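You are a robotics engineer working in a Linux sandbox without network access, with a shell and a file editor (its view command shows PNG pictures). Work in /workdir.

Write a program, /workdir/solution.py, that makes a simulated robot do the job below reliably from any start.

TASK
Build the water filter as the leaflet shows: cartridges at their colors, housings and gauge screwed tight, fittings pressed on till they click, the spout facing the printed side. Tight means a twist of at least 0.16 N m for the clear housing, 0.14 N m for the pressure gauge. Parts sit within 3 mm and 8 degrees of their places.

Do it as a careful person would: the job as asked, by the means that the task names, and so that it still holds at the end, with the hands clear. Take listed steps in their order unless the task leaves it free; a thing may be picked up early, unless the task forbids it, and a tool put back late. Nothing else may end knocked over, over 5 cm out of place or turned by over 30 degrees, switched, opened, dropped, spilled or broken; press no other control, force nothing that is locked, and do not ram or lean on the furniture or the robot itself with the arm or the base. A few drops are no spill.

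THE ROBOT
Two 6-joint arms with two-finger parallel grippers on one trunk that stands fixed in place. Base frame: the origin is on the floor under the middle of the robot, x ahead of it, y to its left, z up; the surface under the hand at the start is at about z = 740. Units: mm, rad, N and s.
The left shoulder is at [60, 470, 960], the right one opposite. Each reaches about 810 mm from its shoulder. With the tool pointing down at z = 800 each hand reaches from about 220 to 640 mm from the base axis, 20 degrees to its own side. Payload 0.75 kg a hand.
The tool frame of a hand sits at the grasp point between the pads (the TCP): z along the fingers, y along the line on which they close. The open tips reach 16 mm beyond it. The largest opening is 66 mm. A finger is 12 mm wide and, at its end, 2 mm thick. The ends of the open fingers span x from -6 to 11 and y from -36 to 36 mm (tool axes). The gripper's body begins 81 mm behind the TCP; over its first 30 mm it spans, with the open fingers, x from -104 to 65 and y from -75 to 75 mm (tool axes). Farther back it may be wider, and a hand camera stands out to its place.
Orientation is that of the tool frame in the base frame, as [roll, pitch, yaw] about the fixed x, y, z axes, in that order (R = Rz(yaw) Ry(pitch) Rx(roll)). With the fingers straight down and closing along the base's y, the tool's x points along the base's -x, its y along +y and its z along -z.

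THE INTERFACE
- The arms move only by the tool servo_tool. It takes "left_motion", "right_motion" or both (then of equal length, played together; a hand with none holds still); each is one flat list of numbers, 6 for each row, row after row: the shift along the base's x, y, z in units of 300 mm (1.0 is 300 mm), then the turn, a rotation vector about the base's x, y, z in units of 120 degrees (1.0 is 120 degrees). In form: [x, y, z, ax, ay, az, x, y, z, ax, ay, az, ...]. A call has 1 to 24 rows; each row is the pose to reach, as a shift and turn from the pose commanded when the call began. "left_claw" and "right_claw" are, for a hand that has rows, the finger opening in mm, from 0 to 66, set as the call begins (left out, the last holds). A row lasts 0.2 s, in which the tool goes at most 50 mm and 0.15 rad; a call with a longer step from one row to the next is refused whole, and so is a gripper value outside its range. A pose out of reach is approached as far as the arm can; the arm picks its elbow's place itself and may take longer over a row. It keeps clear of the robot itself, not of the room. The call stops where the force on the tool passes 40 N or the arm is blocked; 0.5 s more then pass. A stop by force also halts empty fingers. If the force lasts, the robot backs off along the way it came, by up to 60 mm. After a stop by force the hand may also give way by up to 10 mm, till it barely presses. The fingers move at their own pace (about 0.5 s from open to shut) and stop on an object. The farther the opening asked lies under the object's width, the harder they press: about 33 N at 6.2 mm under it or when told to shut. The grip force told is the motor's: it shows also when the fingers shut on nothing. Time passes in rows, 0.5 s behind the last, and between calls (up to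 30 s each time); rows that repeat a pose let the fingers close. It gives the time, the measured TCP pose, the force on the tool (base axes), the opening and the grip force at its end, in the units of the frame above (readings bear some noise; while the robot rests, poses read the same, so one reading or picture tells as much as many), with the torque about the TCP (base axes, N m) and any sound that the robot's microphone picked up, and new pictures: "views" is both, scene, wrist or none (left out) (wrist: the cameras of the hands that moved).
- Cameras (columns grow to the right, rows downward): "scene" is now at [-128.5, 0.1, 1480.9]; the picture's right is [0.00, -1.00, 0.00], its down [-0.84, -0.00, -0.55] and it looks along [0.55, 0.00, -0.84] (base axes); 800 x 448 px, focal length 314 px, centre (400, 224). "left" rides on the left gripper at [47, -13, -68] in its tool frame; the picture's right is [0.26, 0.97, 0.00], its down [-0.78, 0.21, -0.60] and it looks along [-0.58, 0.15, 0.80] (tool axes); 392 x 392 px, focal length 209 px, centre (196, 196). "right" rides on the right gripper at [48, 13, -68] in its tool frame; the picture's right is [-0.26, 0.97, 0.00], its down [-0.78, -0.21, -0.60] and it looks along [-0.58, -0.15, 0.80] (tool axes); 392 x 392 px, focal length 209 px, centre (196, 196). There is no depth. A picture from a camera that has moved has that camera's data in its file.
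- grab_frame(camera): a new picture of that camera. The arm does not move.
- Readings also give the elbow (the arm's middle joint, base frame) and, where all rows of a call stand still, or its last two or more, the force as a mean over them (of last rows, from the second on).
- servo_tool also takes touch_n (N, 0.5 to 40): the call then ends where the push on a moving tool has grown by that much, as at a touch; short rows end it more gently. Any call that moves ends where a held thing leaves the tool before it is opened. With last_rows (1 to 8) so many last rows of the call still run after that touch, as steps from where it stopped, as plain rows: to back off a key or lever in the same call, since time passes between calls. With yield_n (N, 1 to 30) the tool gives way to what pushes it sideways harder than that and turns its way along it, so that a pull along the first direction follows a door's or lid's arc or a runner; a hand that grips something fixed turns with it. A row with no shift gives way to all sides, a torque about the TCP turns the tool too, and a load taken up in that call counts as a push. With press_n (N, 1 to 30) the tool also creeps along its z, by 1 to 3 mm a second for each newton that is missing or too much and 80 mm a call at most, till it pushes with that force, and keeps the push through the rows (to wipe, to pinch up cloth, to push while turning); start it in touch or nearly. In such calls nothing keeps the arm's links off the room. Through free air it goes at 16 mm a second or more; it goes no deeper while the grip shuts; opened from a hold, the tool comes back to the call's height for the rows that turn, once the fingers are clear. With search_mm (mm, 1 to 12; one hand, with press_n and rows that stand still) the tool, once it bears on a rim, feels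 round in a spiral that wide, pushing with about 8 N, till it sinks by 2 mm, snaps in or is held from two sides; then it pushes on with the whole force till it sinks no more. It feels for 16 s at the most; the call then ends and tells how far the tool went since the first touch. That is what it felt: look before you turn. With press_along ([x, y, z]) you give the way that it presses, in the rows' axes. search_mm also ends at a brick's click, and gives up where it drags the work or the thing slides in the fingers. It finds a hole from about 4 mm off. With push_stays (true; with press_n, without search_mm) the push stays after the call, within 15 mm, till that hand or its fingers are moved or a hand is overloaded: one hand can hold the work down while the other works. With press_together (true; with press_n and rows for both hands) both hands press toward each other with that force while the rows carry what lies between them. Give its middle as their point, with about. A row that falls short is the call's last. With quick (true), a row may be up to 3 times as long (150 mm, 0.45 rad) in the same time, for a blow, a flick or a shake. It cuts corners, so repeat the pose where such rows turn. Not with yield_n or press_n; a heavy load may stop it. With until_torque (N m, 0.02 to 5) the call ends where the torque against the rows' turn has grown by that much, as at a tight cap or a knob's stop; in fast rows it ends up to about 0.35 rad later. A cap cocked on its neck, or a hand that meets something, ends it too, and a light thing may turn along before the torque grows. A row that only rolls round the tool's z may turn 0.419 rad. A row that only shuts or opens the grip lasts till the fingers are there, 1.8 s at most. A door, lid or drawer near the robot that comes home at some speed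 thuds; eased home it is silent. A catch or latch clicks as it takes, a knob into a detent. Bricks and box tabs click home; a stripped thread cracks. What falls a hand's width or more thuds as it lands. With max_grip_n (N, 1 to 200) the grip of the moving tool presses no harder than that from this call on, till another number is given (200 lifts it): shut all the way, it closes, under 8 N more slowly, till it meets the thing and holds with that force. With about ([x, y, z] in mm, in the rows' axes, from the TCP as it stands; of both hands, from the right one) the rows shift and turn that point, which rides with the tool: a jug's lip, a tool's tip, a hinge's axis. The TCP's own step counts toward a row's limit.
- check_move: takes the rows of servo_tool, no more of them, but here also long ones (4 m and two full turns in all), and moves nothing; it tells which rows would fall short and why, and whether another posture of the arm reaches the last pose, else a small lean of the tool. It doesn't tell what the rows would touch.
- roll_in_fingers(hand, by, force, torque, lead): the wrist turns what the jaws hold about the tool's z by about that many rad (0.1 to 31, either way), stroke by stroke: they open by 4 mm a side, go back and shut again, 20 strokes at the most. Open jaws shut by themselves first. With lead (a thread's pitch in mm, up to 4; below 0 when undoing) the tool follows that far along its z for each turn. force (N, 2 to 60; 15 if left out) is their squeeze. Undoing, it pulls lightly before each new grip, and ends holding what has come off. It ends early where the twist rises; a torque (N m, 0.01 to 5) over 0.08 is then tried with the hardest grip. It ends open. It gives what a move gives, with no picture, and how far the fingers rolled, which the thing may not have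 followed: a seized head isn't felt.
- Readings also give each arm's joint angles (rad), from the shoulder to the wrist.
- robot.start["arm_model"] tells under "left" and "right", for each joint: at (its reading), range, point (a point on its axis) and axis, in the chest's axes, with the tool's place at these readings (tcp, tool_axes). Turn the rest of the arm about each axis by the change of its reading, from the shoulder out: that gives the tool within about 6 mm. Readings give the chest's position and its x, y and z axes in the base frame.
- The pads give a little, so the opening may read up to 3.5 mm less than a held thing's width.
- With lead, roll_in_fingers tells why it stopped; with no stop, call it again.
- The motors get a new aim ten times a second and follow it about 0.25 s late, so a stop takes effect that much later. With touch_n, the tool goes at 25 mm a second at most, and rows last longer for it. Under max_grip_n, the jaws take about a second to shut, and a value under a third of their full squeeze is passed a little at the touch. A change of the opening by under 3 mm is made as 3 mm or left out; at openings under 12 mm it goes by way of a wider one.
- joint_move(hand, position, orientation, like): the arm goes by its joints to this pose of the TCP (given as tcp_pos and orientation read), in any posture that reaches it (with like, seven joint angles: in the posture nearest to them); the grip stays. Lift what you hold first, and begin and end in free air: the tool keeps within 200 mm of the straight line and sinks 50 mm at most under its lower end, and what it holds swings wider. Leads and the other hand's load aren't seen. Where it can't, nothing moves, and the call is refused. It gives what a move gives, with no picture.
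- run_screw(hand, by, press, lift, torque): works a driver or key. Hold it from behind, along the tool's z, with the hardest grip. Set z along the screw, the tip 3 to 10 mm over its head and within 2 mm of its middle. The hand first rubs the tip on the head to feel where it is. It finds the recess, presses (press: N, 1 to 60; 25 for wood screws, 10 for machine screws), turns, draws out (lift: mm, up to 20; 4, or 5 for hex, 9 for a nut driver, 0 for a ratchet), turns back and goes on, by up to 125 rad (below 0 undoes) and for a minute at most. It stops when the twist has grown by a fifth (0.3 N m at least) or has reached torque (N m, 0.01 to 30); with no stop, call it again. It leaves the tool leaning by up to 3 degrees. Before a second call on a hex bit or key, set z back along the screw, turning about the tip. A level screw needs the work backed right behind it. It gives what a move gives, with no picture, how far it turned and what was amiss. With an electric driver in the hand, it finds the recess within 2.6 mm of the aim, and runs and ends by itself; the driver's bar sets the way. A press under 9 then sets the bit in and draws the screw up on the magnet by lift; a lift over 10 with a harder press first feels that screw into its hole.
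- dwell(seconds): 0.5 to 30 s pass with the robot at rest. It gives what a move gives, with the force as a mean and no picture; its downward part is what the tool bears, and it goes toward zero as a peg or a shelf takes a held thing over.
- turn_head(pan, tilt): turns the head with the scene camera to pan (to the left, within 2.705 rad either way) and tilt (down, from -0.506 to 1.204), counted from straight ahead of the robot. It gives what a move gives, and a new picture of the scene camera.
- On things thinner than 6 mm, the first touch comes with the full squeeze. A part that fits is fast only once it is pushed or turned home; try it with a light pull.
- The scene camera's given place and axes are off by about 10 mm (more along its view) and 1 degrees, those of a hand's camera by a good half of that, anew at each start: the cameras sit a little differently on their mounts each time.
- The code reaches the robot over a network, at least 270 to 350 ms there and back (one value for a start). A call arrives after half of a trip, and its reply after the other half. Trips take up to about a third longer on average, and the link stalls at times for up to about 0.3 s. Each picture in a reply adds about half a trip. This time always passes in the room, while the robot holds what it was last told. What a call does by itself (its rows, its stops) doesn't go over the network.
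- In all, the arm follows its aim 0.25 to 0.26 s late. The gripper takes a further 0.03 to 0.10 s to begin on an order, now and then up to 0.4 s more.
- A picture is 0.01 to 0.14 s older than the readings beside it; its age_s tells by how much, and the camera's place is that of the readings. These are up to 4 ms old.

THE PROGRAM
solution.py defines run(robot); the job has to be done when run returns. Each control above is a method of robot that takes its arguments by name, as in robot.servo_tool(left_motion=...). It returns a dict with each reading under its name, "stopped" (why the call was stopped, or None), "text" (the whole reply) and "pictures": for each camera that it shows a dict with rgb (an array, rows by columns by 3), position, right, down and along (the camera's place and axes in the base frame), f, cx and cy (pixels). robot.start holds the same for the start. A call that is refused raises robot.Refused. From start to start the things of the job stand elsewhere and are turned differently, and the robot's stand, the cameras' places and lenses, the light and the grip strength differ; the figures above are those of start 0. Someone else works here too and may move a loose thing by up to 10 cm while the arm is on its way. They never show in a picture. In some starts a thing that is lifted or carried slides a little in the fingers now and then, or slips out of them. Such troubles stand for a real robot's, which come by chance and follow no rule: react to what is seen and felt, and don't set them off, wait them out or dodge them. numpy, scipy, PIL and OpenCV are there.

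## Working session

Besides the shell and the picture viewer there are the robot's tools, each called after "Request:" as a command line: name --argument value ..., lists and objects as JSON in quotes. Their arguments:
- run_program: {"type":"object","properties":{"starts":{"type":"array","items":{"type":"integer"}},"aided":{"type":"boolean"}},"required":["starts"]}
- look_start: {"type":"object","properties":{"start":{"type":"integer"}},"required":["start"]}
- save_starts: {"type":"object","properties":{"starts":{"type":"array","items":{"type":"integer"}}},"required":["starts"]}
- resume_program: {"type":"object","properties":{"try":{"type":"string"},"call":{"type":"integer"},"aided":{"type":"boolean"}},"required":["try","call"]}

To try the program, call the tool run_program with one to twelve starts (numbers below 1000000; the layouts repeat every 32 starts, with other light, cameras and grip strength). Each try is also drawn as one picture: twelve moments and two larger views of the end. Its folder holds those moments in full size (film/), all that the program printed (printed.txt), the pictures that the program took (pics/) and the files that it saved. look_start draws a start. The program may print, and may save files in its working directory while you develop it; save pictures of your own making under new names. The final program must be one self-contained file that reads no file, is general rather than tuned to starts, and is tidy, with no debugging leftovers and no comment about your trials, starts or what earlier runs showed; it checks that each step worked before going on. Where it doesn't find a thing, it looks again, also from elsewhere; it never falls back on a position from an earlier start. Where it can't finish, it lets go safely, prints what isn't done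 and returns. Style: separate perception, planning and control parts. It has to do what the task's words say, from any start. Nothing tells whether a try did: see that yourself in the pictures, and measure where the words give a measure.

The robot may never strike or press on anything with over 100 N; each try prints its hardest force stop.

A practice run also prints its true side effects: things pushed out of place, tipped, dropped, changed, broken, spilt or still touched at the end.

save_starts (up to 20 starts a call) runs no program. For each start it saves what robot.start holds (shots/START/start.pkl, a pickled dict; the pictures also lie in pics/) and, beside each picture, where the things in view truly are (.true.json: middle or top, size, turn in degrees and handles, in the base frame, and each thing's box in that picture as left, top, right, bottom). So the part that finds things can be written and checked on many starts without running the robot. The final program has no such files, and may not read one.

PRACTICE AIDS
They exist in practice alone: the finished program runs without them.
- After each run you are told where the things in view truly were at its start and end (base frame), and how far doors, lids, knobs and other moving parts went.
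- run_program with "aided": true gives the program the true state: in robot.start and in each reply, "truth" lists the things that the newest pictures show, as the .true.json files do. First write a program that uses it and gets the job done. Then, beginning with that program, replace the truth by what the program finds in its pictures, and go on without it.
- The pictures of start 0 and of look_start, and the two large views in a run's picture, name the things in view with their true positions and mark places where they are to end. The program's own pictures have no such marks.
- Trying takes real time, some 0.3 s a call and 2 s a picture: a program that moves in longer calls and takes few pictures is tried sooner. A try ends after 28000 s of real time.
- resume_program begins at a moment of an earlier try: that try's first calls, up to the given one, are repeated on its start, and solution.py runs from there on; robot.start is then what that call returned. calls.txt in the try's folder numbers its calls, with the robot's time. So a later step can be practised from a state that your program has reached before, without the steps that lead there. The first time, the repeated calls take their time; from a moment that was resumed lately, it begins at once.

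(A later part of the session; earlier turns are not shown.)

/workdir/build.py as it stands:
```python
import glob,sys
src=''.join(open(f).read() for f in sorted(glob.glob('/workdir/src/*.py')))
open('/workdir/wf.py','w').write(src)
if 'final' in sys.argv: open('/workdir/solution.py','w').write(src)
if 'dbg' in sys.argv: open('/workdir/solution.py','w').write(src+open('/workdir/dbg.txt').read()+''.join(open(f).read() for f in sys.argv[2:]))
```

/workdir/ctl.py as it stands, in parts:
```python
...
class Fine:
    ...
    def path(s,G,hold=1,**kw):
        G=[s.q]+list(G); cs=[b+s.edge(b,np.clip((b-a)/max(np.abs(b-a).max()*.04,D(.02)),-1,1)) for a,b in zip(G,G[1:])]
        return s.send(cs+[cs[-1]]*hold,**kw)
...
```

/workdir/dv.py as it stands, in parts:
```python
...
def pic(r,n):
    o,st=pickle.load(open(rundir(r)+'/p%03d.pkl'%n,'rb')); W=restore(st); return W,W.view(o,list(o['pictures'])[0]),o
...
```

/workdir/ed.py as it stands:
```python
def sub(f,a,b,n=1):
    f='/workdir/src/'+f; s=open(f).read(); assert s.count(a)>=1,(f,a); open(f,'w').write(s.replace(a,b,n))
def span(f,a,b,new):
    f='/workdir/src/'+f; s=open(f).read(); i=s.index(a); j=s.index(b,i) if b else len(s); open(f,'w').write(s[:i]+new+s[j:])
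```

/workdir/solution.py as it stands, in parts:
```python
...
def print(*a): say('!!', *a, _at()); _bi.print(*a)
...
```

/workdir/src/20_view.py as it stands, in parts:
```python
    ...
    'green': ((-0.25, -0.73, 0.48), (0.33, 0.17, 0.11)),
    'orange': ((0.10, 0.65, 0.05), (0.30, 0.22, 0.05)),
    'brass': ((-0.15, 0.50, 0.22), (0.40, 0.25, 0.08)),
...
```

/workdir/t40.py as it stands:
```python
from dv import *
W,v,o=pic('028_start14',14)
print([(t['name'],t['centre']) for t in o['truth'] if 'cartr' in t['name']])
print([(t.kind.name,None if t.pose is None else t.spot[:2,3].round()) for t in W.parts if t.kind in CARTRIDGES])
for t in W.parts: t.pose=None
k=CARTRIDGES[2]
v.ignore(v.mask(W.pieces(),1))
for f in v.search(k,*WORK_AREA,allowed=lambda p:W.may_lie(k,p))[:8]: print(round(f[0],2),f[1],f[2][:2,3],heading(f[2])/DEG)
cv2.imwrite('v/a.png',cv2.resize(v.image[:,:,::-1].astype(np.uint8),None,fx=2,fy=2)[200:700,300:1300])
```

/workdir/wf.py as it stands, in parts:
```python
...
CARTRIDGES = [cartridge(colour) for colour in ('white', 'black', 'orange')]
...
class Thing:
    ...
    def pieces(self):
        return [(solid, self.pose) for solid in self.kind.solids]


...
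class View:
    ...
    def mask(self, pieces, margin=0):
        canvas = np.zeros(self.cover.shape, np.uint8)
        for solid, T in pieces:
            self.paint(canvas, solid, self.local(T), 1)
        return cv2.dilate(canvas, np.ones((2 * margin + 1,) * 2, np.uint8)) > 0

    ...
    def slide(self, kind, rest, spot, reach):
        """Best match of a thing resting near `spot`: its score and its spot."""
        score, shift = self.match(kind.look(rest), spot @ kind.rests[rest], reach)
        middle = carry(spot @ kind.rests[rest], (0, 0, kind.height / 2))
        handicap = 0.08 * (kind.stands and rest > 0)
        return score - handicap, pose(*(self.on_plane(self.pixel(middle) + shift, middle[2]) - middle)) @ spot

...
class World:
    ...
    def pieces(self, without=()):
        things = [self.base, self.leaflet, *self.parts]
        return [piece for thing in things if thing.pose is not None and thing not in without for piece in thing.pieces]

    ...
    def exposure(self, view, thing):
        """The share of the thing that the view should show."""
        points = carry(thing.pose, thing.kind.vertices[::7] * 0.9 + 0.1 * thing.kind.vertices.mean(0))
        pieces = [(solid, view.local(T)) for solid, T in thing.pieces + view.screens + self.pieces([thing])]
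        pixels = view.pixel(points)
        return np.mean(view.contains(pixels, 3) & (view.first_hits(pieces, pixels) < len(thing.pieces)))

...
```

View /workdir/v/a.png

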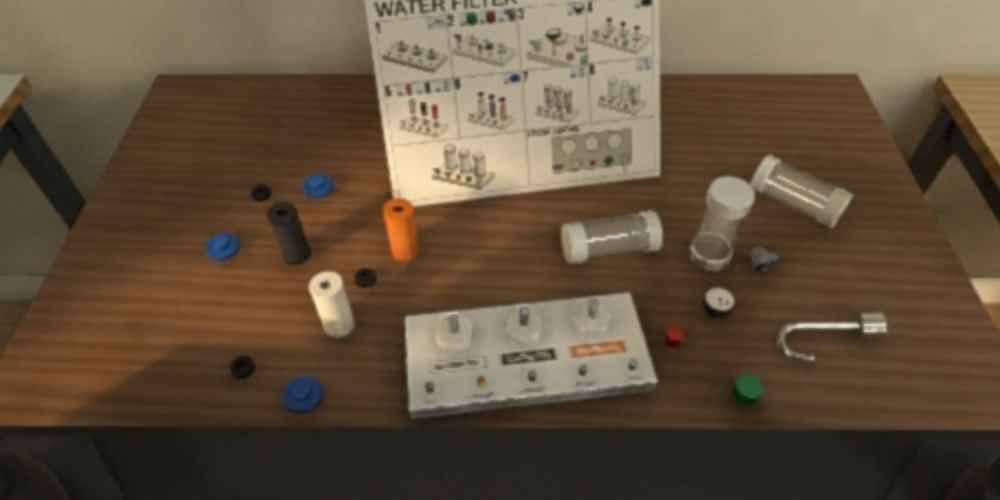

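```bash
cd /workdir; cat > t41.py <<'EOF'
from dv import *
import glob
for k,mat in ((CARTRIDGES[2],'orange'),):
  for d in sorted(glob.glob('runs/03[12]_start*')):
    r=os.path.basename(d); res={}
    for n in range(14,40):
        try: W,v,o=pic(r,n)
        except Exception as e: break
        t=[t for t in W.parts if t.kind is k][0]
        if t.pose is None or t.doubt>5 or W.exposure(v,t)<.9: continue
        key='scene' if v.size[0]>500 else 'hand'
        if key in res: continue
        m=cv2.erode(v.mask(t.pieces[:1]).astype(np.uint8),np.ones((5,5),np.uint8))>0
        c=(v.colours-v.wood)[m]; res[key]=(np.median(c,0),c.std(0),round(v.slide(k,0,t.spot,4)[0],2))
    print(r,*['%s %s %s %s'%(a,*b) for a,b in res.items()],sep=' | ')
EOF
python3 t41.py
```

```text
031_start0 | hand [-0.12  0.78  0.06] [0.35 0.11 0.08] 0.76 | scene [0.15 0.73 0.05] [0.12 0.11 0.03] 0.75
031_start1 | hand [-0.23  0.67 -0.04] [0.52 0.33 0.11] 0.44 | scene [0.18 0.72 0.05] [0.14 0.1  0.03] 0.69
031_start14 | hand [0.32 0.94 0.11] [0.31 0.13 0.08] 0.32 | scene [0.32 0.87 0.09] [0.21 0.12 0.04] 0.39
031_start15 | hand [-0.12  0.71  0.03] [0.41 0.28 0.09] 0.61 | scene [0.17 0.73 0.05] [0.15 0.11 0.03] 0.66
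031_start16 | scene [0.12 0.74 0.05] [0.16 0.11 0.03] 0.67
031_start2 | hand [-0.06  0.84  0.08] [0.15 0.1  0.03] 0.72 | scene [0.14 0.74 0.05] [0.15 0.1  0.03] 0.63
031_start3 | hand [0.19 0.81 0.08] [0.25 0.09 0.05] 0.6 | scene [0.1  0.75 0.05] [0.17 0.12 0.04] 0.68
031_start7 | scene [0.05 0.76 0.05] [0.15 0.1  0.03] 0.69
032_start10 | scene [0.07 0.72 0.05] [0.16 0.11 0.03] 0.7
032_start11 | hand [0.18 0.66 0.02] [0.36 0.13 0.06] 0.67 | scene [0.04 0.73 0.05] [0.16 0.11 0.02] 0.69
032_start12 | scene [0.06 0.71 0.05] [0.17 0.12 0.03] 0.69 | hand [0.16 0.83 0.1 ] [0.39 0.15 0.07] 0.75
032_start14 | hand [0.31 0.93 0.12] [0.33 0.14 0.09] 0.3 | scene [0.32 0.87 0.09] [0.21 0.12 0.04] 0.39
032_start4 | hand [-0.19  0.79  0.06] [0.24 0.1  0.06] 0.66 | scene [0.08 0.73 0.05] [0.14 0.12 0.03] 0.68
032_start5 | hand [0.14 0.81 0.07] [0.38 0.12 0.09] 0.55 | scene [0.13 0.74 0.05] [0.1  0.08 0.02] 0.73
032_start6 | hand [-0.32  0.79  0.05] [0.4  0.18 0.08] 0.73 | scene [0.18 0.76 0.05] [0.16 0.1  0.03] 0.6
032_start7 | scene [0.08 0.77 0.05] [0.16 0.1  0.03] 0.68
032_start8 | hand [0.14 0.81 0.07] [0.3  0.1  0.05] 0.59 | scene [0.05 0.75 0.05] [0.14 0.11 0.03] 0.73
032_start9 | hand [0.22 0.79 0.07] [0.27 0.1  0.04] 0.59 | scene [0.16 0.76 0.06] [0.17 0.11 0.03] 0.67
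```

```bash
cd /workdir; python3 - <<'EOF'
from ed import *
sub('20_view.py',"'orange': ((0.10, 0.65, 0.05), (0.30, 0.22, 0.05))","'orange': ((0.10, 0.78, 0.06), (0.35, 0.16, 0.06))")
EOF
python3 t41.py | sed 's/\[[^]]*\]//g' | tr '\n' ';'; python3 t40.py
```

```text
031_start0 | hand   0.84 | scene   0.76;031_start1 | hand   0.45 | scene   0.81;031_start14 | hand   0.51 | scene   0.66;031_start15 | hand   0.55 | scene   0.78;031_start16 | scene   0.79;031_start2 | hand   0.84 | scene   0.78;031_start3 | hand   0.79 | scene   0.79;031_start7 | scene   0.8;032_start10 | scene   0.81;032_start11 | hand   0.79 | scene   0.8;032_start12 | scene   0.82 | hand   0.84;032_start14 | hand   0.52 | scene   0.66;032_start4 | hand   0.82 | scene   0.8;032_start5 | hand   0.77 | scene   0.78;032_start6 | hand   0.77 | scene   0.77;032_start7 | scene   0.8;032_start8 | hand   0.78 | scene   0.82;032_start9 | hand   0.77 | scene   0.78;[('white cartridge', [368.0, 220.0, 785.0]), ('black cartridge', [489.0, 301.0, 785.0]), ('orange cartridge', [496.0, 144.0, 785.0])]
[('orange cartridge', array([497., 149.])), ('white cartridge', array([368., 224.])), ('black cartridge', array([492., 304.]))]
0.67 0 [492.97 150.28] 0.0
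0.66 0 [491.81 150.42] 0.0
0.53 1 [515.75 157.08] -167.14285714285717
0.53 1 [519.63 157.49] 12.857142857142858
0.51 1 [515.75 157.08] 25.714285714285715
0.5 1 [515.75 157.08] -154.28571428571428
0.49 1 [519.72 158.06] 12.857142857142858
0.48 1 [519.73 158.07] -167.14285714285717
```

```bash
cd /workdir; python3 build.py dbg; free -m; df -h /workdir | tail -1
```

```text
               total        used        free      shared  buff/cache   available
Mem:            3984         373        3206          13         634        3611
Swap:              0           0           0
/dev/vda        252G  3.7G   78G   5% /
```

Request:
run_program --starts '[17,19,21,23,27,28,7,9,4,10]' --aided true

```text
start 17: the program ran to its end; ended at 1848 s after 940 calls; force stops 0; side effects: none; picture: runs/035_start17/film.png
truly, at the start (base frame, mm): filter base middle [486.0, 169.0, 775.0], turned 85.0 degrees; white cartridge middle [382.0, 465.0, 785.0], turned 75.0 degrees; blue centering cap middle [334.0, 263.0, 748.0], turned 12.0 degrees; rubber seal middle [363.0, 332.0, 744.0], turned -168.0 degrees; black cartridge middle [703.0, 510.0, 785.0], turned -88.0 degrees; blue centering cap middle [627.0, 349.0, 748.0], turned 101.0 degrees; rubber seal middle [303.0, 365.0, 744.0], turned 108.0 degrees; orange cartridge middle [546.0, 377.0, 785.0], turned -66.0 degrees; blue centering cap middle [517.0, 495.0, 748.0], turned 171.0 degrees; inlet elbow middle [637.0, 192.0, 749.0], turned -86.0 degrees; red port cap middle [321.0, -150.0, 749.0], turned -113.0 degrees; green flow knob middle [423.0, -361.0, 751.0], turned -123.0 degrees; pressure gauge middle [406.0, -74.0, 756.0], turned -180.0 degrees; clear housing middle [517.0, -82.0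, 768.0], turned -13.0 degrees; clear housing middle [679.0, -118.0, 768.0], turned 70.0 degrees; clear housing middle [676.0, -259.0, 768.0], turned 153.0 degrees
truly, at the end (base frame, mm): filter base middle [442.0, 202.0, 775.0], turned 65.0 degrees; rubber seal middle [357.0, 253.0, 752.0], turned -149.0 degrees; white cartridge middle [382.0, 465.0, 785.0], turned 75.0 degrees; blue centering cap middle [333.0, 264.0, 748.0], turned 13.0 degrees; rubber seal middle [378.0, 134.0, 785.0], turned 25.0 degrees; black cartridge middle [703.0, 510.0, 785.0], turned -88.0 degrees; blue centering cap middle [627.0, 349.0, 748.0], turned 101.0 degrees; rubber seal middle [416.0, 214.0, 785.0], turned 69.0 degrees; orange cartridge middle [546.0, 377.0, 785.0], turned -66.0 degrees; blue centering cap middle [517.0, 495.0, 748.0], turned 171.0 degrees; inlet elbow middle [424.0, 63.0, 781.0], turned 66.0 degrees; red port cap middle [481.0, 183.0, 776.0], turned -170.0 degrees; green flow knob middle [508.0, 239.0, 777.0], turned -44.0 degrees; pressure gauge middle [455.0, 127.0, 782.0], turned -176.0 degrees; clear housing middle [517.0, -82.0, 768.0], turned -13.0 degrees; clear housing middle [679.0, -118.0, 768.0], turned 70.0 degrees
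Mishap: the rubber seal of stage 1 does not sit well
Mishap: the rubber seal of stage 1 does not sit well
Mishap: the rubber seal of stage 1 does not sit well
Mishap: the rubber seal of stage 2 does not sit well
Mishap: stopped in row 1 (left hand): the held thing left the tool; the commanded pose is now the measured one
Mishap: the rubber seal is not where it was
Mishap: the rubber seal is not where it was
Mishap: the rubber seal is not where it was
Mishap: no rubber seal is in sight
Mishap: the rubber seal is not where it was
Mishap: no rubber seal is in sight
Mishap: the rubber seal is not where it was
Mishap: the rubber seal is not where it was
Mishap: the rubber seal is not where it was
Mishap: the rubber seal is not where it was
Not done, or not surely: rubber seal of stage 3, white cartridge of stage 1, black cartridge of stage 2, orange cartridge of stage 3, blue cap of stage 1, blue cap of stage 2, blue cap of stage 3, clear housing of stage 1, clear housing of stage 2, clear housing of stage 3, spout

start 19: the program ran to its end; ended at 303 s after 111 calls; force stops 0; side effects: none; picture: runs/035_start19/film.png
truly, at the start (base frame, mm): filter base middle [448.0, 115.0, 775.0], turned -92.0 degrees; rubber seal middle [540.0, 345.0, 744.0], turned 87.0 degrees; white cartridge middle [460.0, 394.0, 785.0], turned 26.0 degrees; blue centering cap middle [262.0, 336.0, 748.0], turned 27.0 degrees; rubber seal middle [273.0, 552.0, 744.0], turned 108.0 degrees; black cartridge middle [551.0, 492.0, 785.0], turned -56.0 degrees; blue centering cap middle [586.0, 74.0, 748.0], turned -146.0 degrees; rubber seal middle [306.0, 96.0, 744.0], turned 176.0 degrees; orange cartridge middle [356.0, 317.0, 785.0], turned -54.0 degrees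; blue centering cap middle [435.0, 472.0, 748.0], turned 99.0 degrees; inlet elbow middle [705.0, -182.0, 749.0], turned 147.0 degrees; red port cap middle [290.0, 152.0, 749.0], turned -42.0 degrees; green flow knob middle [270.0, -15.0, 751.0], turned 97.0 degrees; pressure gauge middle [274.0, -217.0, 756.0], turned -38.0 degrees; clear housing middle [400.0, -132.0, 768.0], turned -51.0 degrees; clear housing middle [561.0, -166.0, 768.0], turned 108.0 degrees
truly, at the end (base frame, mm): filter base middle [449.0, 181.0, 775.0], turned -104.0 degrees; rubber seal middle [540.0, 345.0, 744.0], turned 87.0 degrees; white cartridge middle [460.0, 394.0, 785.0], turned 26.0 degrees; blue centering cap middle [262.0, 336.0, 748.0], turned 27.0 degrees; rubber seal middle [273.0, 552.0, 744.0], turned 108.0 degrees; black cartridge middle [551.0, 492.0, 785.0], turned -56.0 degrees; blue centering cap middle [586.0, 74.0, 748.0], turned -146.0 degrees; rubber seal middle [306.0, 96.0, 744.0], turned 176.0 degrees; orange cartridge middle [356.0, 317.0, 785.0], turned -54.0 degrees; blue centering cap middle [435.0, 472.0, 748.0], turned 99.0 degrees; inlet elbow middle [705.0, -182.0, 749.0], turned 147.0 degrees; red port cap middle [290.0, 152.0, 749.0], turned -42.0 degrees; green flow knob middle [270.0, -15.0, 751.0], turned 97.0 degrees; pressure gauge middle [274.0, -217.0, 756.0], turned -38.0 degrees; clear housing middle [400.0, -132.0, 768.0], turned -51.0 degrees; clear housing middle [561.0, -166.0, 768.0], turned 108.0 degrees
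Mishap: no hand can take the inlet elbow
Mishap: no hand can take the inlet elbow
Mishap: no hand can take the inlet elbow
Mishap: no hand can take the inlet elbow
Mishap: no hand can take the inlet elbow
Mishap: no hand can take the inlet elbow
Mishap: no hand can take the inlet elbow
Mishap: no hand can take the inlet elbow
Mishap: no hand can take the inlet elbow
Mishap: no hand can take the inlet elbow
Not done, or not surely: inlet elbow, red port cap, green flow knob, pressure gauge, rubber seal of stage 1, rubber seal of stage 2, rubber seal of stage 3, white cartridge of stage 1, black cartridge of stage 2, orange cartridge of stage 3, blue cap of stage 1, blue cap of stage 2, blue cap of stage 3, clear housing of stage 1, clear housing of stage 2, clear housing of stage 3, spout

start 21: the program ran to its end; ended at 2997 s after 1558 calls; force stops 0; side effects: none; picture: runs/035_start21/film.png
truly, at the start (base frame, mm): filter base middle [512.0, 135.0, 775.0], turned -92.0 degrees; rubber seal middle [538.0, 510.0, 744.0], turned -124.0 degrees; white cartridge middle [598.0, 434.0, 785.0], turned 167.0 degrees; blue centering cap middle [421.0, 582.0, 748.0], turned 28.0 degrees; rubber seal middle [376.0, 163.0, 744.0], turned 92.0 degrees; black cartridge middle [656.0, 524.0, 785.0], turned -118.0 degrees; blue centering cap middle [357.0, 262.0, 748.0], turned 73.0 degrees; rubber seal middle [384.0, 350.0, 744.0], turned 41.0 degrees; orange cartridge middle [629.0, 283.0, 785.0], turned 40.0 degrees; blue centering cap middle [454.0, 343.0, 748.0], turned -169.0 degrees; inlet elbow middle [336.0, 109.0, 749.0], turned 159.0 degrees; red port cap middle [495.0, -131.0, 749.0], turned -86.0 degrees; green flow knob middle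 [314.0, -30.0, 751.0], turned 159.0 degrees; pressure gauge middle [427.0, -126.0, 756.0], turned 5.0 degrees; clear housing middle [657.0, -100.0, 768.0], turned 11.0 degrees; clear housing middle [690.0, -211.0, 768.0], turned -163.0 degrees
truly, at the end (base frame, mm): filter base middle [492.0, 236.0, 775.0], turned -94.0 degrees; rubber seal middle [475.0, 172.0, 770.0], turned -67.0 degrees; white cartridge middle [525.0, 322.0, 834.0], turned 148.0 degrees; blue centering cap middle [520.0, 234.0, 882.0], turned -6.0 degrees; black cartridge middle [520.0, 235.0, 834.0], turned -135.0 degrees; blue centering cap middle [525.0, 322.0, 881.0], turned 84.0 degrees; orange cartridge middle [514.0, 147.0, 825.0], turned 131.0 degrees; blue centering cap middle [514.0, 147.0, 873.0], turned -98.0 degrees; inlet elbow middle [457.0, 372.0, 781.0], turned -94.0 degrees; red port cap middle [448.0, 239.0, 776.0], turned -15.0 degrees; green flow knob middle [444.0, 177.0, 777.0], turned -175.0 degrees; pressure gauge middle [452.0, 301.0, 782.0], turned 47.0 degrees; clear housing middle [657.0, -100.0, 768.0], turned 11.0 degrees; clear housing middle [690.0, -211.0, 768.0], turned -163.0 degrees; clear housing middle [647.0, -339.0, 768.0], turned -152.0 degrees; chrome spout middle [383.0, -376.0, 752.0], turned -75.0 degrees
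Mishap: the rubber seal of stage 1 does not sit well
Mishap: the rubber seal of stage 2 does not sit well
Mishap: the rubber seal of stage 3 does not sit well
Mishap: the rubber seal of stage 3 does not sit well
Mishap: the rubber seal of stage 3 does not sit well
Mishap: the rubber seal of stage 3 does not sit well
Mishap: the rubber seal of stage 3 does not sit well
Mishap: the rubber seal of stage 3 does not sit well
Mishap: the rubber seal of stage 3 does not sit well
Mishap: the rubber seal of stage 3 does not sit well
Mishap: the rubber seal of stage 3 does not sit well
Mishap: the rubber seal of stage 3 does not sit well
Mishap: the orange cartridge of stage 3 does not sit well
Mishap: the orange cartridge of stage 3 does not sit well
Mishap: the orange cartridge of stage 3 does not sit well
Mishap: the blue cap of stage 3 does not sit well
Mishap: no hand can take the blue cap
Mishap: no hand can take the blue cap
Mishap: no hand can take the blue cap
Mishap: no hand can take the blue cap
Mishap: no hand can take the blue cap
Mishap: no hand can take the blue cap
Mishap: no hand can take the blue cap
Mishap: no hand can take the blue cap
Mishap: no hand can take the blue cap
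Not done, or not surely: rubber seal of stage 3, blue cap of stage 3, clear housing of stage 1, clear housing of stage 2, clear housing of stage 3, spout

start 23: the program ran to its end; ended at 1788 s after 717 calls; force stops 0; side effects: none; picture: runs/035_start23/film.png
truly, at the start (base frame, mm): filter base middle [596.0, -73.0, 775.0], turned 110.0 degrees; rubber seal middle [394.0, -130.0, 744.0], turned -85.0 degrees; white cartridge middle [588.0, 249.0, 785.0], turned -102.0 degrees; blue centering cap middle [508.0, 198.0, 748.0], turned 117.0 degrees; rubber seal middle [731.0, 343.0, 744.0], turned 131.0 degrees; black cartridge middle [594.0, 374.0, 785.0], turned 87.0 degrees; blue centering cap middle [425.0, 122.0, 748.0], turned 115.0 degrees; rubber seal middle [380.0, 199.0, 744.0], turned 135.0 degrees; orange cartridge middle [682.0, 225.0, 785.0], turned 122.0 degrees; blue centering cap middle [486.0, 389.0, 748.0], turned 176.0 degrees; inlet elbow middle [653.0, -462.0, 749.0], turned -110.0 degrees; red port cap middle [374.0, -273.0, 749.0], turned 165.0 degrees; green flow knob middle [406.0, -14.0, 751.0], turned -162.0 degrees; pressure gauge middle [437.0, -240.0, 756.0], turned 94.0 degrees; clear housing middle [644.0, -285.0, 768.0], turned 163.0 degrees; clear housing middle [581.0, -379.0, 768.0], turned 10.0 degrees
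truly, at the end (base frame, mm): 
Mishap: the inlet elbow is not where it was
Mishap: the inlet elbow is not where it was
Mishap: stopped in row 6 (right hand): the held thing left the tool; the commanded pose is now the measured one
Mishap: the pressure gauge is not where it was
Mishap: no pressure gauge is in sight
Mishap: the pressure gauge is not where it was
Mishap: no pressure gauge is in sight
Mishap: the pressure gauge is not where it was
Mishap: no pressure gauge is in sight
Mishap: the pressure gauge is not where it was
Mishap: no pressure gauge is in sight
Mishap: the pressure gauge is not where it was
Not done, or not surely: pressure gauge, rubber seal of stage 1, rubber seal of stage 2, rubber seal of stage 3, white cartridge of stage 1, black cartridge of stage 2, orange cartridge of stage 3, blue cap of stage 1, blue cap of stage 2, blue cap of stage 3, clear housing of stage 1, clear housing of stage 2, clear housing of stage 3, spout

start 27: the program ran to its end; ended at 3076 s after 1685 calls; force stops 1, the hardest at 40 N; side effects: none; picture: runs/035_start27/film.png
truly, at the start (base frame, mm): filter base middle [587.0, 48.0, 775.0], turned 100.0 degrees; rubber seal middle [376.0, 177.0, 744.0], turned 31.0 degrees; white cartridge middle [640.0, 387.0, 785.0], turned 84.0 degrees; blue centering cap middle [383.0, 99.0, 748.0], turned 70.0 degrees; rubber seal middle [385.0, 267.0, 744.0], turned -160.0 degrees; black cartridge middle [729.0, 476.0, 785.0], turned 162.0 degrees; blue centering cap middle [558.0, 291.0, 748.0], turned -111.0 degrees; rubber seal middle [572.0, 523.0, 744.0], turned -92.0 degrees; orange cartridge middle [665.0, 296.0, 785.0], turned -41.0 degrees; blue centering cap middle [455.0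, 404.0, 748.0], turned -68.0 degrees; inlet elbow middle [327.0, 11.0, 749.0], turned 23.0 degrees; red port cap middle [451.0, -40.0, 749.0], turned -117.0 degrees; green flow knob middle [393.0, 0.0, 751.0], turned 25.0 degrees; pressure gauge middle [368.0, -257.0, 756.0], turned 30.0 degrees; clear housing middle [541.0, -192.0, 805.0], turned -104.0 degrees; clear housing middle [687.0, -281.0, 768.0], turned 56.0 degrees
truly, at the end (base frame, mm): filter base middle [487.0, 303.0, 775.0], turned 93.0 degrees; white cartridge middle [463.0, 214.0, 834.0], turned 56.0 degrees; black cartridge middle [459.0, 302.0, 834.0], turned -180.0 degrees; orange cartridge middle [455.0, 389.0, 834.0], turned 157.0 degrees; inlet elbow middle [537.0, 172.0, 781.0], turned 90.0 degrees; red port cap middle [531.0, 305.0, 776.0], turned -68.0 degrees; green flow knob middle [528.0, 367.0, 777.0], turned 72.0 degrees; pressure gauge middle [534.0, 243.0, 782.0], turned 79.0 degrees; clear housing middle [463.0, 214.0, 832.0], turned -56.0 degrees; clear housing middle [455.0, 390.0, 832.0], turned -63.0 degrees; clear housing middle [459.0, 302.0, 832.0], turned -33.0 degrees; chrome spout middle [543.0, 427.0, 833.0], turned 85.0 degrees
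Mishap: the rubber seal of stage 1 does not sit well
Mishap: the rubber seal of stage 2 does not sit well
Mishap: the rubber seal of stage 3 does not sit well
Mishap: the spout does not sit well
Mishap: the spout does not sit well
The filter is built.

start 28: the program ran to its end; ended at 2903 s after 1259 calls; force stops 1, the hardest at 40 N; side effects: none; picture: runs/035_start28/film.png
truly, at the start (base frame, mm): filter base middle [453.0, -36.0, 775.0], turned -165.0 degrees; rubber seal middle [374.0, 283.0, 744.0], turned -102.0 degrees; white cartridge middle [451.0, 247.0, 785.0], turned -162.0 degrees; blue centering cap middle [657.0, 388.0, 748.0], turned 161.0 degrees; black cartridge middle [516.0, 374.0, 785.0], turned -132.0 degrees; blue centering cap middle [468.0, 122.0, 748.0], turned 78.0 degrees; rubber seal middle [343.0, 440.0, 744.0], turned -105.0 degrees; orange cartridge middle [570.0, 203.0, 785.0], turned -18.0 degrees; blue centering cap middle [626.0, 311.0, 748.0], turned 87.0 degrees; inlet elbow middle [627.0, -390.0, 749.0], turned -9.0 degrees; red port cap middle [450.0, -341.0, 749.0], turned -87.0 degrees; green flow knob middle [479.0, -187.0, 751.0], turned -2.0 degrees; pressure gauge middle [621.0, -303.0, 756.0], turned -38.0 degrees; clear housing middle [662.0, -219.0, 768.0], turned -9.0 degrees; clear housing middle [515.0, -294.0, 768.0], turned 90.0 degrees; clear housing middle [755.0, -425.0, 768.0], turned -140.0 degrees
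truly, at the end (base frame, mm): filter base middle [338.0, 58.0, 775.0], turned 91.0 degrees; rubber seal middle [307.0, 147.0, 809.0], turned -136.0 degrees; white cartridge middle [451.0, 247.0, 785.0], turned -162.0 degrees; blue centering cap middle [657.0, 388.0, 748.0], turned 161.0 degrees; rubber seal middle [310.0, 58.0, 785.0], turned 92.0 degrees; black cartridge middle [516.0, 374.0, 785.0], turned -132.0 degrees; blue centering cap middle [468.0, 122.0, 748.0], turned 78.0 degrees; rubber seal middle [294.0, -3.0, 778.0], turned -139.0 degrees; orange cartridge middle [570.0, 203.0, 785.0], turned -18.0 degrees; blue centering cap middle [626.0, 311.0, 748.0], turned 87.0 degrees; inlet elbow middle [385.0, -74.0, 781.0], turned 90.0 degrees; red port cap middle [382.0, 59.0, 776.0], turned -38.0 degrees; green flow knob middle [381.0, 121.0, 777.0], turned 166.0 degrees; pressure gauge middle [383.0, -3.0, 782.0], turned 8.0 degrees; clear housing middle [662.0, -219.0, 768.0], turned -9.0 degrees; clear housing middle [515.0, -294.0, 768.0], turned 90.0 degrees
Mishap: the red port cap is not where it was
Mishap: the rubber seal of stage 1 does not sit well
Mishap: the rubber seal of stage 1 does not sit well
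Mishap: the rubber seal of stage 1 does not sit well
Mishap: the rubber seal of stage 1 does not sit well
Mishap: the rubber seal of stage 1 does not sit well
Mishap: the rubber seal of stage 1 does not sit well
Mishap: the rubber seal of stage 1 does not sit well
Mishap: the rubber seal of stage 1 does not sit well
Mishap: the rubber seal of stage 1 does not sit well
Mishap: the rubber seal of stage 1 does not sit well
Mishap: the rubber seal of stage 3 does not sit well
Mishap: the rubber seal is not where it was
Mishap: the rubber seal is not where it was
Mishap: no rubber seal is in sight
Mishap: no rubber seal is in sight
Mishap: no rubber seal is in sight
Mishap: no rubber seal is in sight
Mishap: no rubber seal is in sight
Mishap: no rubber seal is in sight
Mishap: no rubber seal is in sight
Not done, or not surely: rubber seal of stage 1, rubber seal of stage 3, white cartridge of stage 1, black cartridge of stage 2, orange cartridge of stage 3, blue cap of stage 1, blue cap of stage 2, blue cap of stage 3, clear housing of stage 1, clear housing of stage 2, clear housing of stage 3, spout

start 7: the program ran to its end; ended at 3346 s after 1553 calls; force stops 0; side effects: none; picture: runs/035_start7/film.png
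truly, at the start (base frame, mm): filter base middle [405.0, 0.0, 775.0], turned -90.0 degrees; rubber seal middle [210.0, -20.0, 744.0], turned -129.0 degrees; white cartridge middle [536.0, 408.0, 785.0], turned -148.0 degrees; blue centering cap middle [279.0, 168.0, 748.0], turned -92.0 degrees; rubber seal middle [531.0, 56.0, 744.0], turned -39.0 degrees; black cartridge middle [395.0, 480.0, 785.0], turned 50.0 degrees; blue centering cap middle [249.0, 53.0, 748.0], turned -30.0 degrees; rubber seal middle [426.0, 308.0, 744.0], turned 46.0 degrees; orange cartridge middle [444.0, 224.0, 785.0], turned -64.0 degrees; blue centering cap middle [362.0, 215.0, 748.0], turned 117.0 degrees; inlet elbow middle [261.0, -419.0, 749.0], turned 130.0 degrees; red port cap middle [271.0, -88.0, 749.0], turned -156.0 degrees; green flow knob middle [237.0, -156.0, 751.0], turned -91.0 degrees; pressure gauge middle [379.0, -280.0, 756.0], turned 125.0 degrees; clear housing middle [477.0, -238.0, 768.0], turned 79.0 degrees; clear housing middle [603.0, -324.0, 768.0], turned -46.0 degrees
truly, at the end (base frame, mm): filter base middle [363.0, -41.0, 775.0], turned -89.0 degrees; rubber seal middle [363.0, -151.0, 777.0], turned 150.0 degrees; white cartridge middle [391.0, 48.0, 834.0], turned 167.0 degrees; blue centering cap middle [279.0, 168.0, 748.0], turned -92.0 degrees; black cartridge middle [391.0, -41.0, 834.0], turned -175.0 degrees; blue centering cap middle [249.0, 53.0, 748.0], turned -30.0 degrees; orange cartridge middle [392.0, -129.0, 825.0], turned -166.0 degrees; blue centering cap middle [362.0, 215.0, 748.0], turned 117.0 degrees; inlet elbow middle [317.0, 91.0, 781.0], turned -89.0 degrees; red port cap middle [319.0, -41.0, 776.0], turned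 85.0 degrees; green flow knob middle [320.0, -103.0, 777.0], turned 135.0 degrees; pressure gauge middle [318.0, 21.0, 782.0], turned 155.0 degrees; clear housing middle [246.0, 241.0, 805.0], turned -74.0 degrees; clear housing middle [603.0, -324.0, 768.0], turned -46.0 degrees; clear housing middle [592.0, -493.0, 768.0], turned 38.0 degrees; chrome spout middle [425.0, -413.0, 752.0], turned 78.0 degrees
Mishap: the rubber seal of stage 3 does not sit well
Mishap: the rubber seal of stage 3 does not sit well
Mishap: the rubber seal of stage 3 does not sit well
Mishap: the rubber seal of stage 3 does not sit well
Mishap: the rubber seal of stage 3 does not sit well
Mishap: the rubber seal of stage 3 does not sit well
Mishap: the rubber seal of stage 3 does not sit well
Mishap: the rubber seal of stage 3 does not sit well
Mishap: the rubber seal of stage 3 does not sit well
Mishap: the rubber seal of stage 3 does not sit well
Mishap: the orange cartridge of stage 3 does not sit well
Mishap: the orange cartridge of stage 3 does not sit well
Mishap: the orange cartridge of stage 3 does not sit well
Mishap: the orange cartridge of stage 3 does not sit well
Mishap: the orange cartridge of stage 3 does not sit well
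Mishap: the orange cartridge of stage 3 does not sit well
Mishap: the orange cartridge of stage 3 does not sit well
Mishap: the orange cartridge of stage 3 does not sit well
Mishap: the orange cartridge of stage 3 does not sit well
Mishap: the orange cartridge of stage 3 does not sit well
Not done, or not surely: rubber seal of stage 3, orange cartridge of stage 3, blue cap of stage 1, blue cap of stage 2, blue cap of stage 3, clear housing of stage 1, clear housing of stage 2, clear housing of stage 3, spout

start 9: the program ran to its end; ended at 3689 s after 1874 calls; force stops 1, the hardest at 40 N; side effects: none; picture: runs/035_start9/film.png
truly, at the start (base frame, mm): filter base middle [502.0, -12.0, 775.0], turned -176.0 degrees; rubber seal middle [534.0, 296.0, 744.0], turned -33.0 degrees; white cartridge middle [458.0, 320.0, 785.0], turned -48.0 degrees; blue centering cap middle [651.0, 146.0, 748.0], turned -126.0 degrees; rubber seal middle [380.0, 410.0, 744.0], turned 7.0 degrees; black cartridge middle [676.0, 314.0, 785.0], turned -109.0 degrees; blue centering cap middle [753.0, 391.0, 748.0], turned 50.0 degrees; rubber seal middle [643.0, 402.0, 744.0], turned -138.0 degrees; orange cartridge middle [521.0, 171.0, 785.0], turned -18.0 degrees; blue centering cap middle [426.0, 153.0, 748.0], turned 59.0 degrees; inlet elbow middle [690.0, -185.0, 749.0], turned 83.0 degrees; red port cap middle [464.0, -318.0, 749.0], turned 10.0 degrees; green flow knob middle [429.0, -149.0, 751.0], turned 135.0 degrees; pressure gauge middle [408.0, -284.0, 756.0], turned -50.0 degrees; clear housing middle [556.0, -214.0, 768.0], turned 24.0 degrees; clear housing middle [574.0, -311.0, 768.0], turned 3.0 degrees
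truly, at the end (base frame, mm): filter base middle [389.0, 115.0, 775.0], turned 84.0 degrees; rubber seal middle [371.0, 206.0, 785.0], turned 4.0 degrees; white cartridge middle [352.0, 30.0, 834.0], turned -84.0 degrees; blue centering cap middle [361.0, 119.0, 882.0], turned -162.0 degrees; black cartridge middle [361.0, 118.0, 834.0], turned -146.0 degrees; blue centering cap middle [372.0, 205.0, 882.0], turned 118.0 degrees; orange cartridge middle [371.0, 205.0, 834.0], turned -23.0 degrees; inlet elbow middle [418.0, -22.0, 781.0], turned 83.0 degrees; red port cap middle [433.0, 110.0, 776.0], turned -58.0 degrees; green flow knob middle [440.0, 172.0, 777.0], turned -110.0 degrees; pressure gauge middle [426.0, 49.0, 782.0], turned -132.0 degrees; clear housing middle [352.0, 31.0, 832.0], turned -37.0 degrees; clear housing middle [361.0, 118.0, 832.0], turned -63.0 degrees; clear housing middle [371.0, 206.0, 832.0], turned 122.0 degrees; chrome spout middle [464.0, 231.0, 833.0], turned 81.0 degrees
Mishap: the inlet elbow is not where it was
Mishap: the inlet elbow is not where it was
Mishap: the inlet elbow is not where it was
Mishap: the inlet elbow is not where it was
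Mishap: the inlet elbow is not where it was
Mishap: the inlet elbow is not where it was
Mishap: no inlet elbow is in sight
Mishap: the inlet elbow is not where it was
Mishap: no inlet elbow is in sight
Mishap: the rubber seal of stage 3 does not sit well
Mishap: stopped in row 9 (right hand): the held thing left the tool; the commanded pose is now the measured one
Mishap: stopped in row 6 (left hand): the held thing left the tool; the commanded pose is now the measured one
The filter is built.

start 4: the program ran to its end; ended at 1979 s after 910 calls; force stops 0; side effects: none; picture: runs/035_start4/film.png
truly, at the start (base frame, mm): filter base middle [523.0, 120.0, 775.0], turned -92.0 degrees; rubber seal middle [657.0, 518.0, 744.0], turned 173.0 degrees; white cartridge middle [343.0, 369.0, 785.0], turned 178.0 degrees; blue centering cap middle [522.0, 448.0, 748.0], turned 21.0 degrees; rubber seal middle [437.0, 370.0, 744.0], turned 133.0 degrees; black cartridge middle [395.0, 479.0, 785.0], turned 2.0 degrees; blue centering cap middle [390.0, 236.0, 748.0], turned -153.0 degrees; rubber seal middle [313.0, 219.0, 744.0], turned 38.0 degrees; orange cartridge middle [542.0, 321.0, 785.0], turned 146.0 degrees; blue centering cap middle [359.0, 554.0, 748.0], turned -95.0 degrees; inlet elbow middle [354.0, 77.0, 749.0], turned -113.0 degrees; red port cap middle [587.0, -379.0, 749.0], turned -92.0 degrees; green flow knob middle [587.0, -269.0, 751.0], turned 177.0 degrees; pressure gauge middle [390.0, -101.0, 756.0], turned 74.0 degrees; clear housing middle [537.0, -83.0, 768.0], turned 175.0 degrees; clear housing middle [684.0, -195.0, 768.0], turned 58.0 degrees
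truly, at the end (base frame, mm): filter base middle [506.0, 213.0, 775.0], turned -117.0 degrees; rubber seal middle [531.0, 201.0, 785.0], turned 89.0 degrees; white cartridge middle [343.0, 369.0, 785.0], turned 178.0 degrees; blue centering cap middle [522.0, 448.0, 748.0], turned 21.0 degrees; rubber seal middle [489.0, 123.0, 808.0], turned -104.0 degrees; black cartridge middle [395.0, 479.0, 785.0], turned 2.0 degrees; blue centering cap middle [390.0, 236.0, 748.0], turned -153.0 degrees; rubber seal middle [570.0, 279.0, 785.0], turned -81.0 degrees; orange cartridge middle [507.0, 595.0, 785.0], turned 176.0 degrees; blue centering cap middle [359.0, 554.0, 748.0], turned -95.0 degrees; inlet elbow middle [526.0, 352.0, 781.0], turned -116.0 degrees; red port cap middle [467.0, 233.0, 776.0], turned 62.0 degrees; green flow knob middle [439.0, 178.0, 777.0], turned -149.0 degrees; pressure gauge middle [494.0, 288.0, 782.0], turned -40.0 degrees; clear housing middle [537.0, -83.0, 768.0], turned 175.0 degrees; clear housing middle [684.0, -195.0, 768.0], turned 58.0 degrees
Mishap: the rubber seal of stage 1 does not sit well
Mishap: the rubber seal of stage 2 does not sit well
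Mishap: the rubber seal of stage 3 does not sit well
Mishap: a pose is out of reach
Mishap: no rubber seal is in sight
Mishap: no rubber seal is in sight
Mishap: no rubber seal is in sight
Mishap: no rubber seal is in sight
Mishap: no rubber seal is in sight
Mishap: no rubber seal is in sight
Mishap: no rubber seal is in sight
Mishap: no rubber seal is in sight
Not done, or not surely: rubber seal of stage 3, white cartridge of stage 1, black cartridge of stage 2, orange cartridge of stage 3, blue cap of stage 1, blue cap of stage 2, blue cap of stage 3, clear housing of stage 1, clear housing of stage 2, clear housing of stage 3, spout

start 10: the program ran to its end; ended at 1811 s after 834 calls; force stops 0; side effects: none; picture: runs/035_start10/film.png
truly, at the start (base frame, mm): filter base middle [443.0, -2.0, 775.0], turned 106.0 degrees; rubber seal middle [296.0, 280.0, 744.0], turned -107.0 degrees; white cartridge middle [646.0, 243.0, 785.0], turned 107.0 degrees; blue centering cap middle [607.0, -30.0, 748.0], turned -11.0 degrees; rubber seal middle [654.0, 364.0, 744.0], turned -139.0 degrees; black cartridge middle [664.0, 430.0, 785.0], turned 59.0 degrees; blue centering cap middle [581.0, 448.0, 748.0], turned -35.0 degrees; rubber seal middle [359.0, 321.0, 744.0], turned 76.0 degrees; orange cartridge middle [451.0, 286.0, 785.0], turned -110.0 degrees; blue centering cap middle [356.0, 484.0, 748.0], turned -131.0 degrees; inlet elbow middle [482.0, -232.0, 749.0], turned -84.0 degrees; red port cap middle [723.0, -426.0, 749.0], turned 151.0 degrees; green flow knob middle [363.0, -365.0, 751.0], turned 16.0 degrees; pressure gauge middle [375.0, -268.0, 756.0], turned -169.0 degrees; clear housing middle [598.0, -143.0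, 805.0], turned -81.0 degrees; clear housing middle [574.0, -338.0, 768.0], turned -49.0 degrees
truly, at the end (base frame, mm): filter base middle [343.0, 48.0, 775.0], turned 84.0 degrees; rubber seal middle [306.0, -37.0, 785.0], turned -133.0 degrees; white cartridge middle [646.0, 243.0, 785.0], turned 107.0 degrees; blue centering cap middle [607.0, -30.0, 748.0], turned -11.0 degrees; rubber seal middle [315.0, 51.0, 785.0], turned 127.0 degrees; black cartridge middle [664.0, 430.0, 785.0], turned 59.0 degrees; blue centering cap middle [581.0, 448.0, 748.0], turned -35.0 degrees; rubber seal middle [306.0, -35.0, 809.0], turned -46.0 degrees; orange cartridge middle [451.0, 286.0, 785.0], turned -110.0 degrees; blue centering cap middle [356.0, 484.0, 748.0], turned -131.0 degrees; inlet elbow middle [372.0, -89.0, 781.0], turned 83.0 degrees; red port cap middle [386.0, 43.0, 776.0], turned -124.0 degrees; green flow knob middle [393.0, 105.0, 777.0], turned -93.0 degrees; pressure gauge middle [380.0, -18.0, 782.0], turned -159.0 degrees; clear housing middle [598.0, -143.0, 805.0], turned -81.0 degrees; clear housing middle [574.0, -338.0, 768.0], turned -49.0 degrees
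Mishap: the rubber seal of stage 1 does not sit well
Mishap: the rubber seal is not where it was
Mishap: no rubber seal is in sight
Mishap: the rubber seal is not where it was
Mishap: no rubber seal is in sight
Mishap: no rubber seal is in sight
Mishap: the rubber seal is not where it was
Mishap: no rubber seal is in sight
Mishap: the rubber seal is not where it was
Mishap: no rubber seal is in sight
Mishap: no rubber seal is in sight
Mishap: no rubber seal is in sight
Not done, or not surely: rubber seal of stage 3, white cartridge of stage 1, black cartridge of stage 2, orange cartridge of stage 3, blue cap of stage 1, blue cap of stage 2, blue cap of stage 3, clear housing of stage 1, clear housing of stage 2, clear housing of stage 3, spout
```

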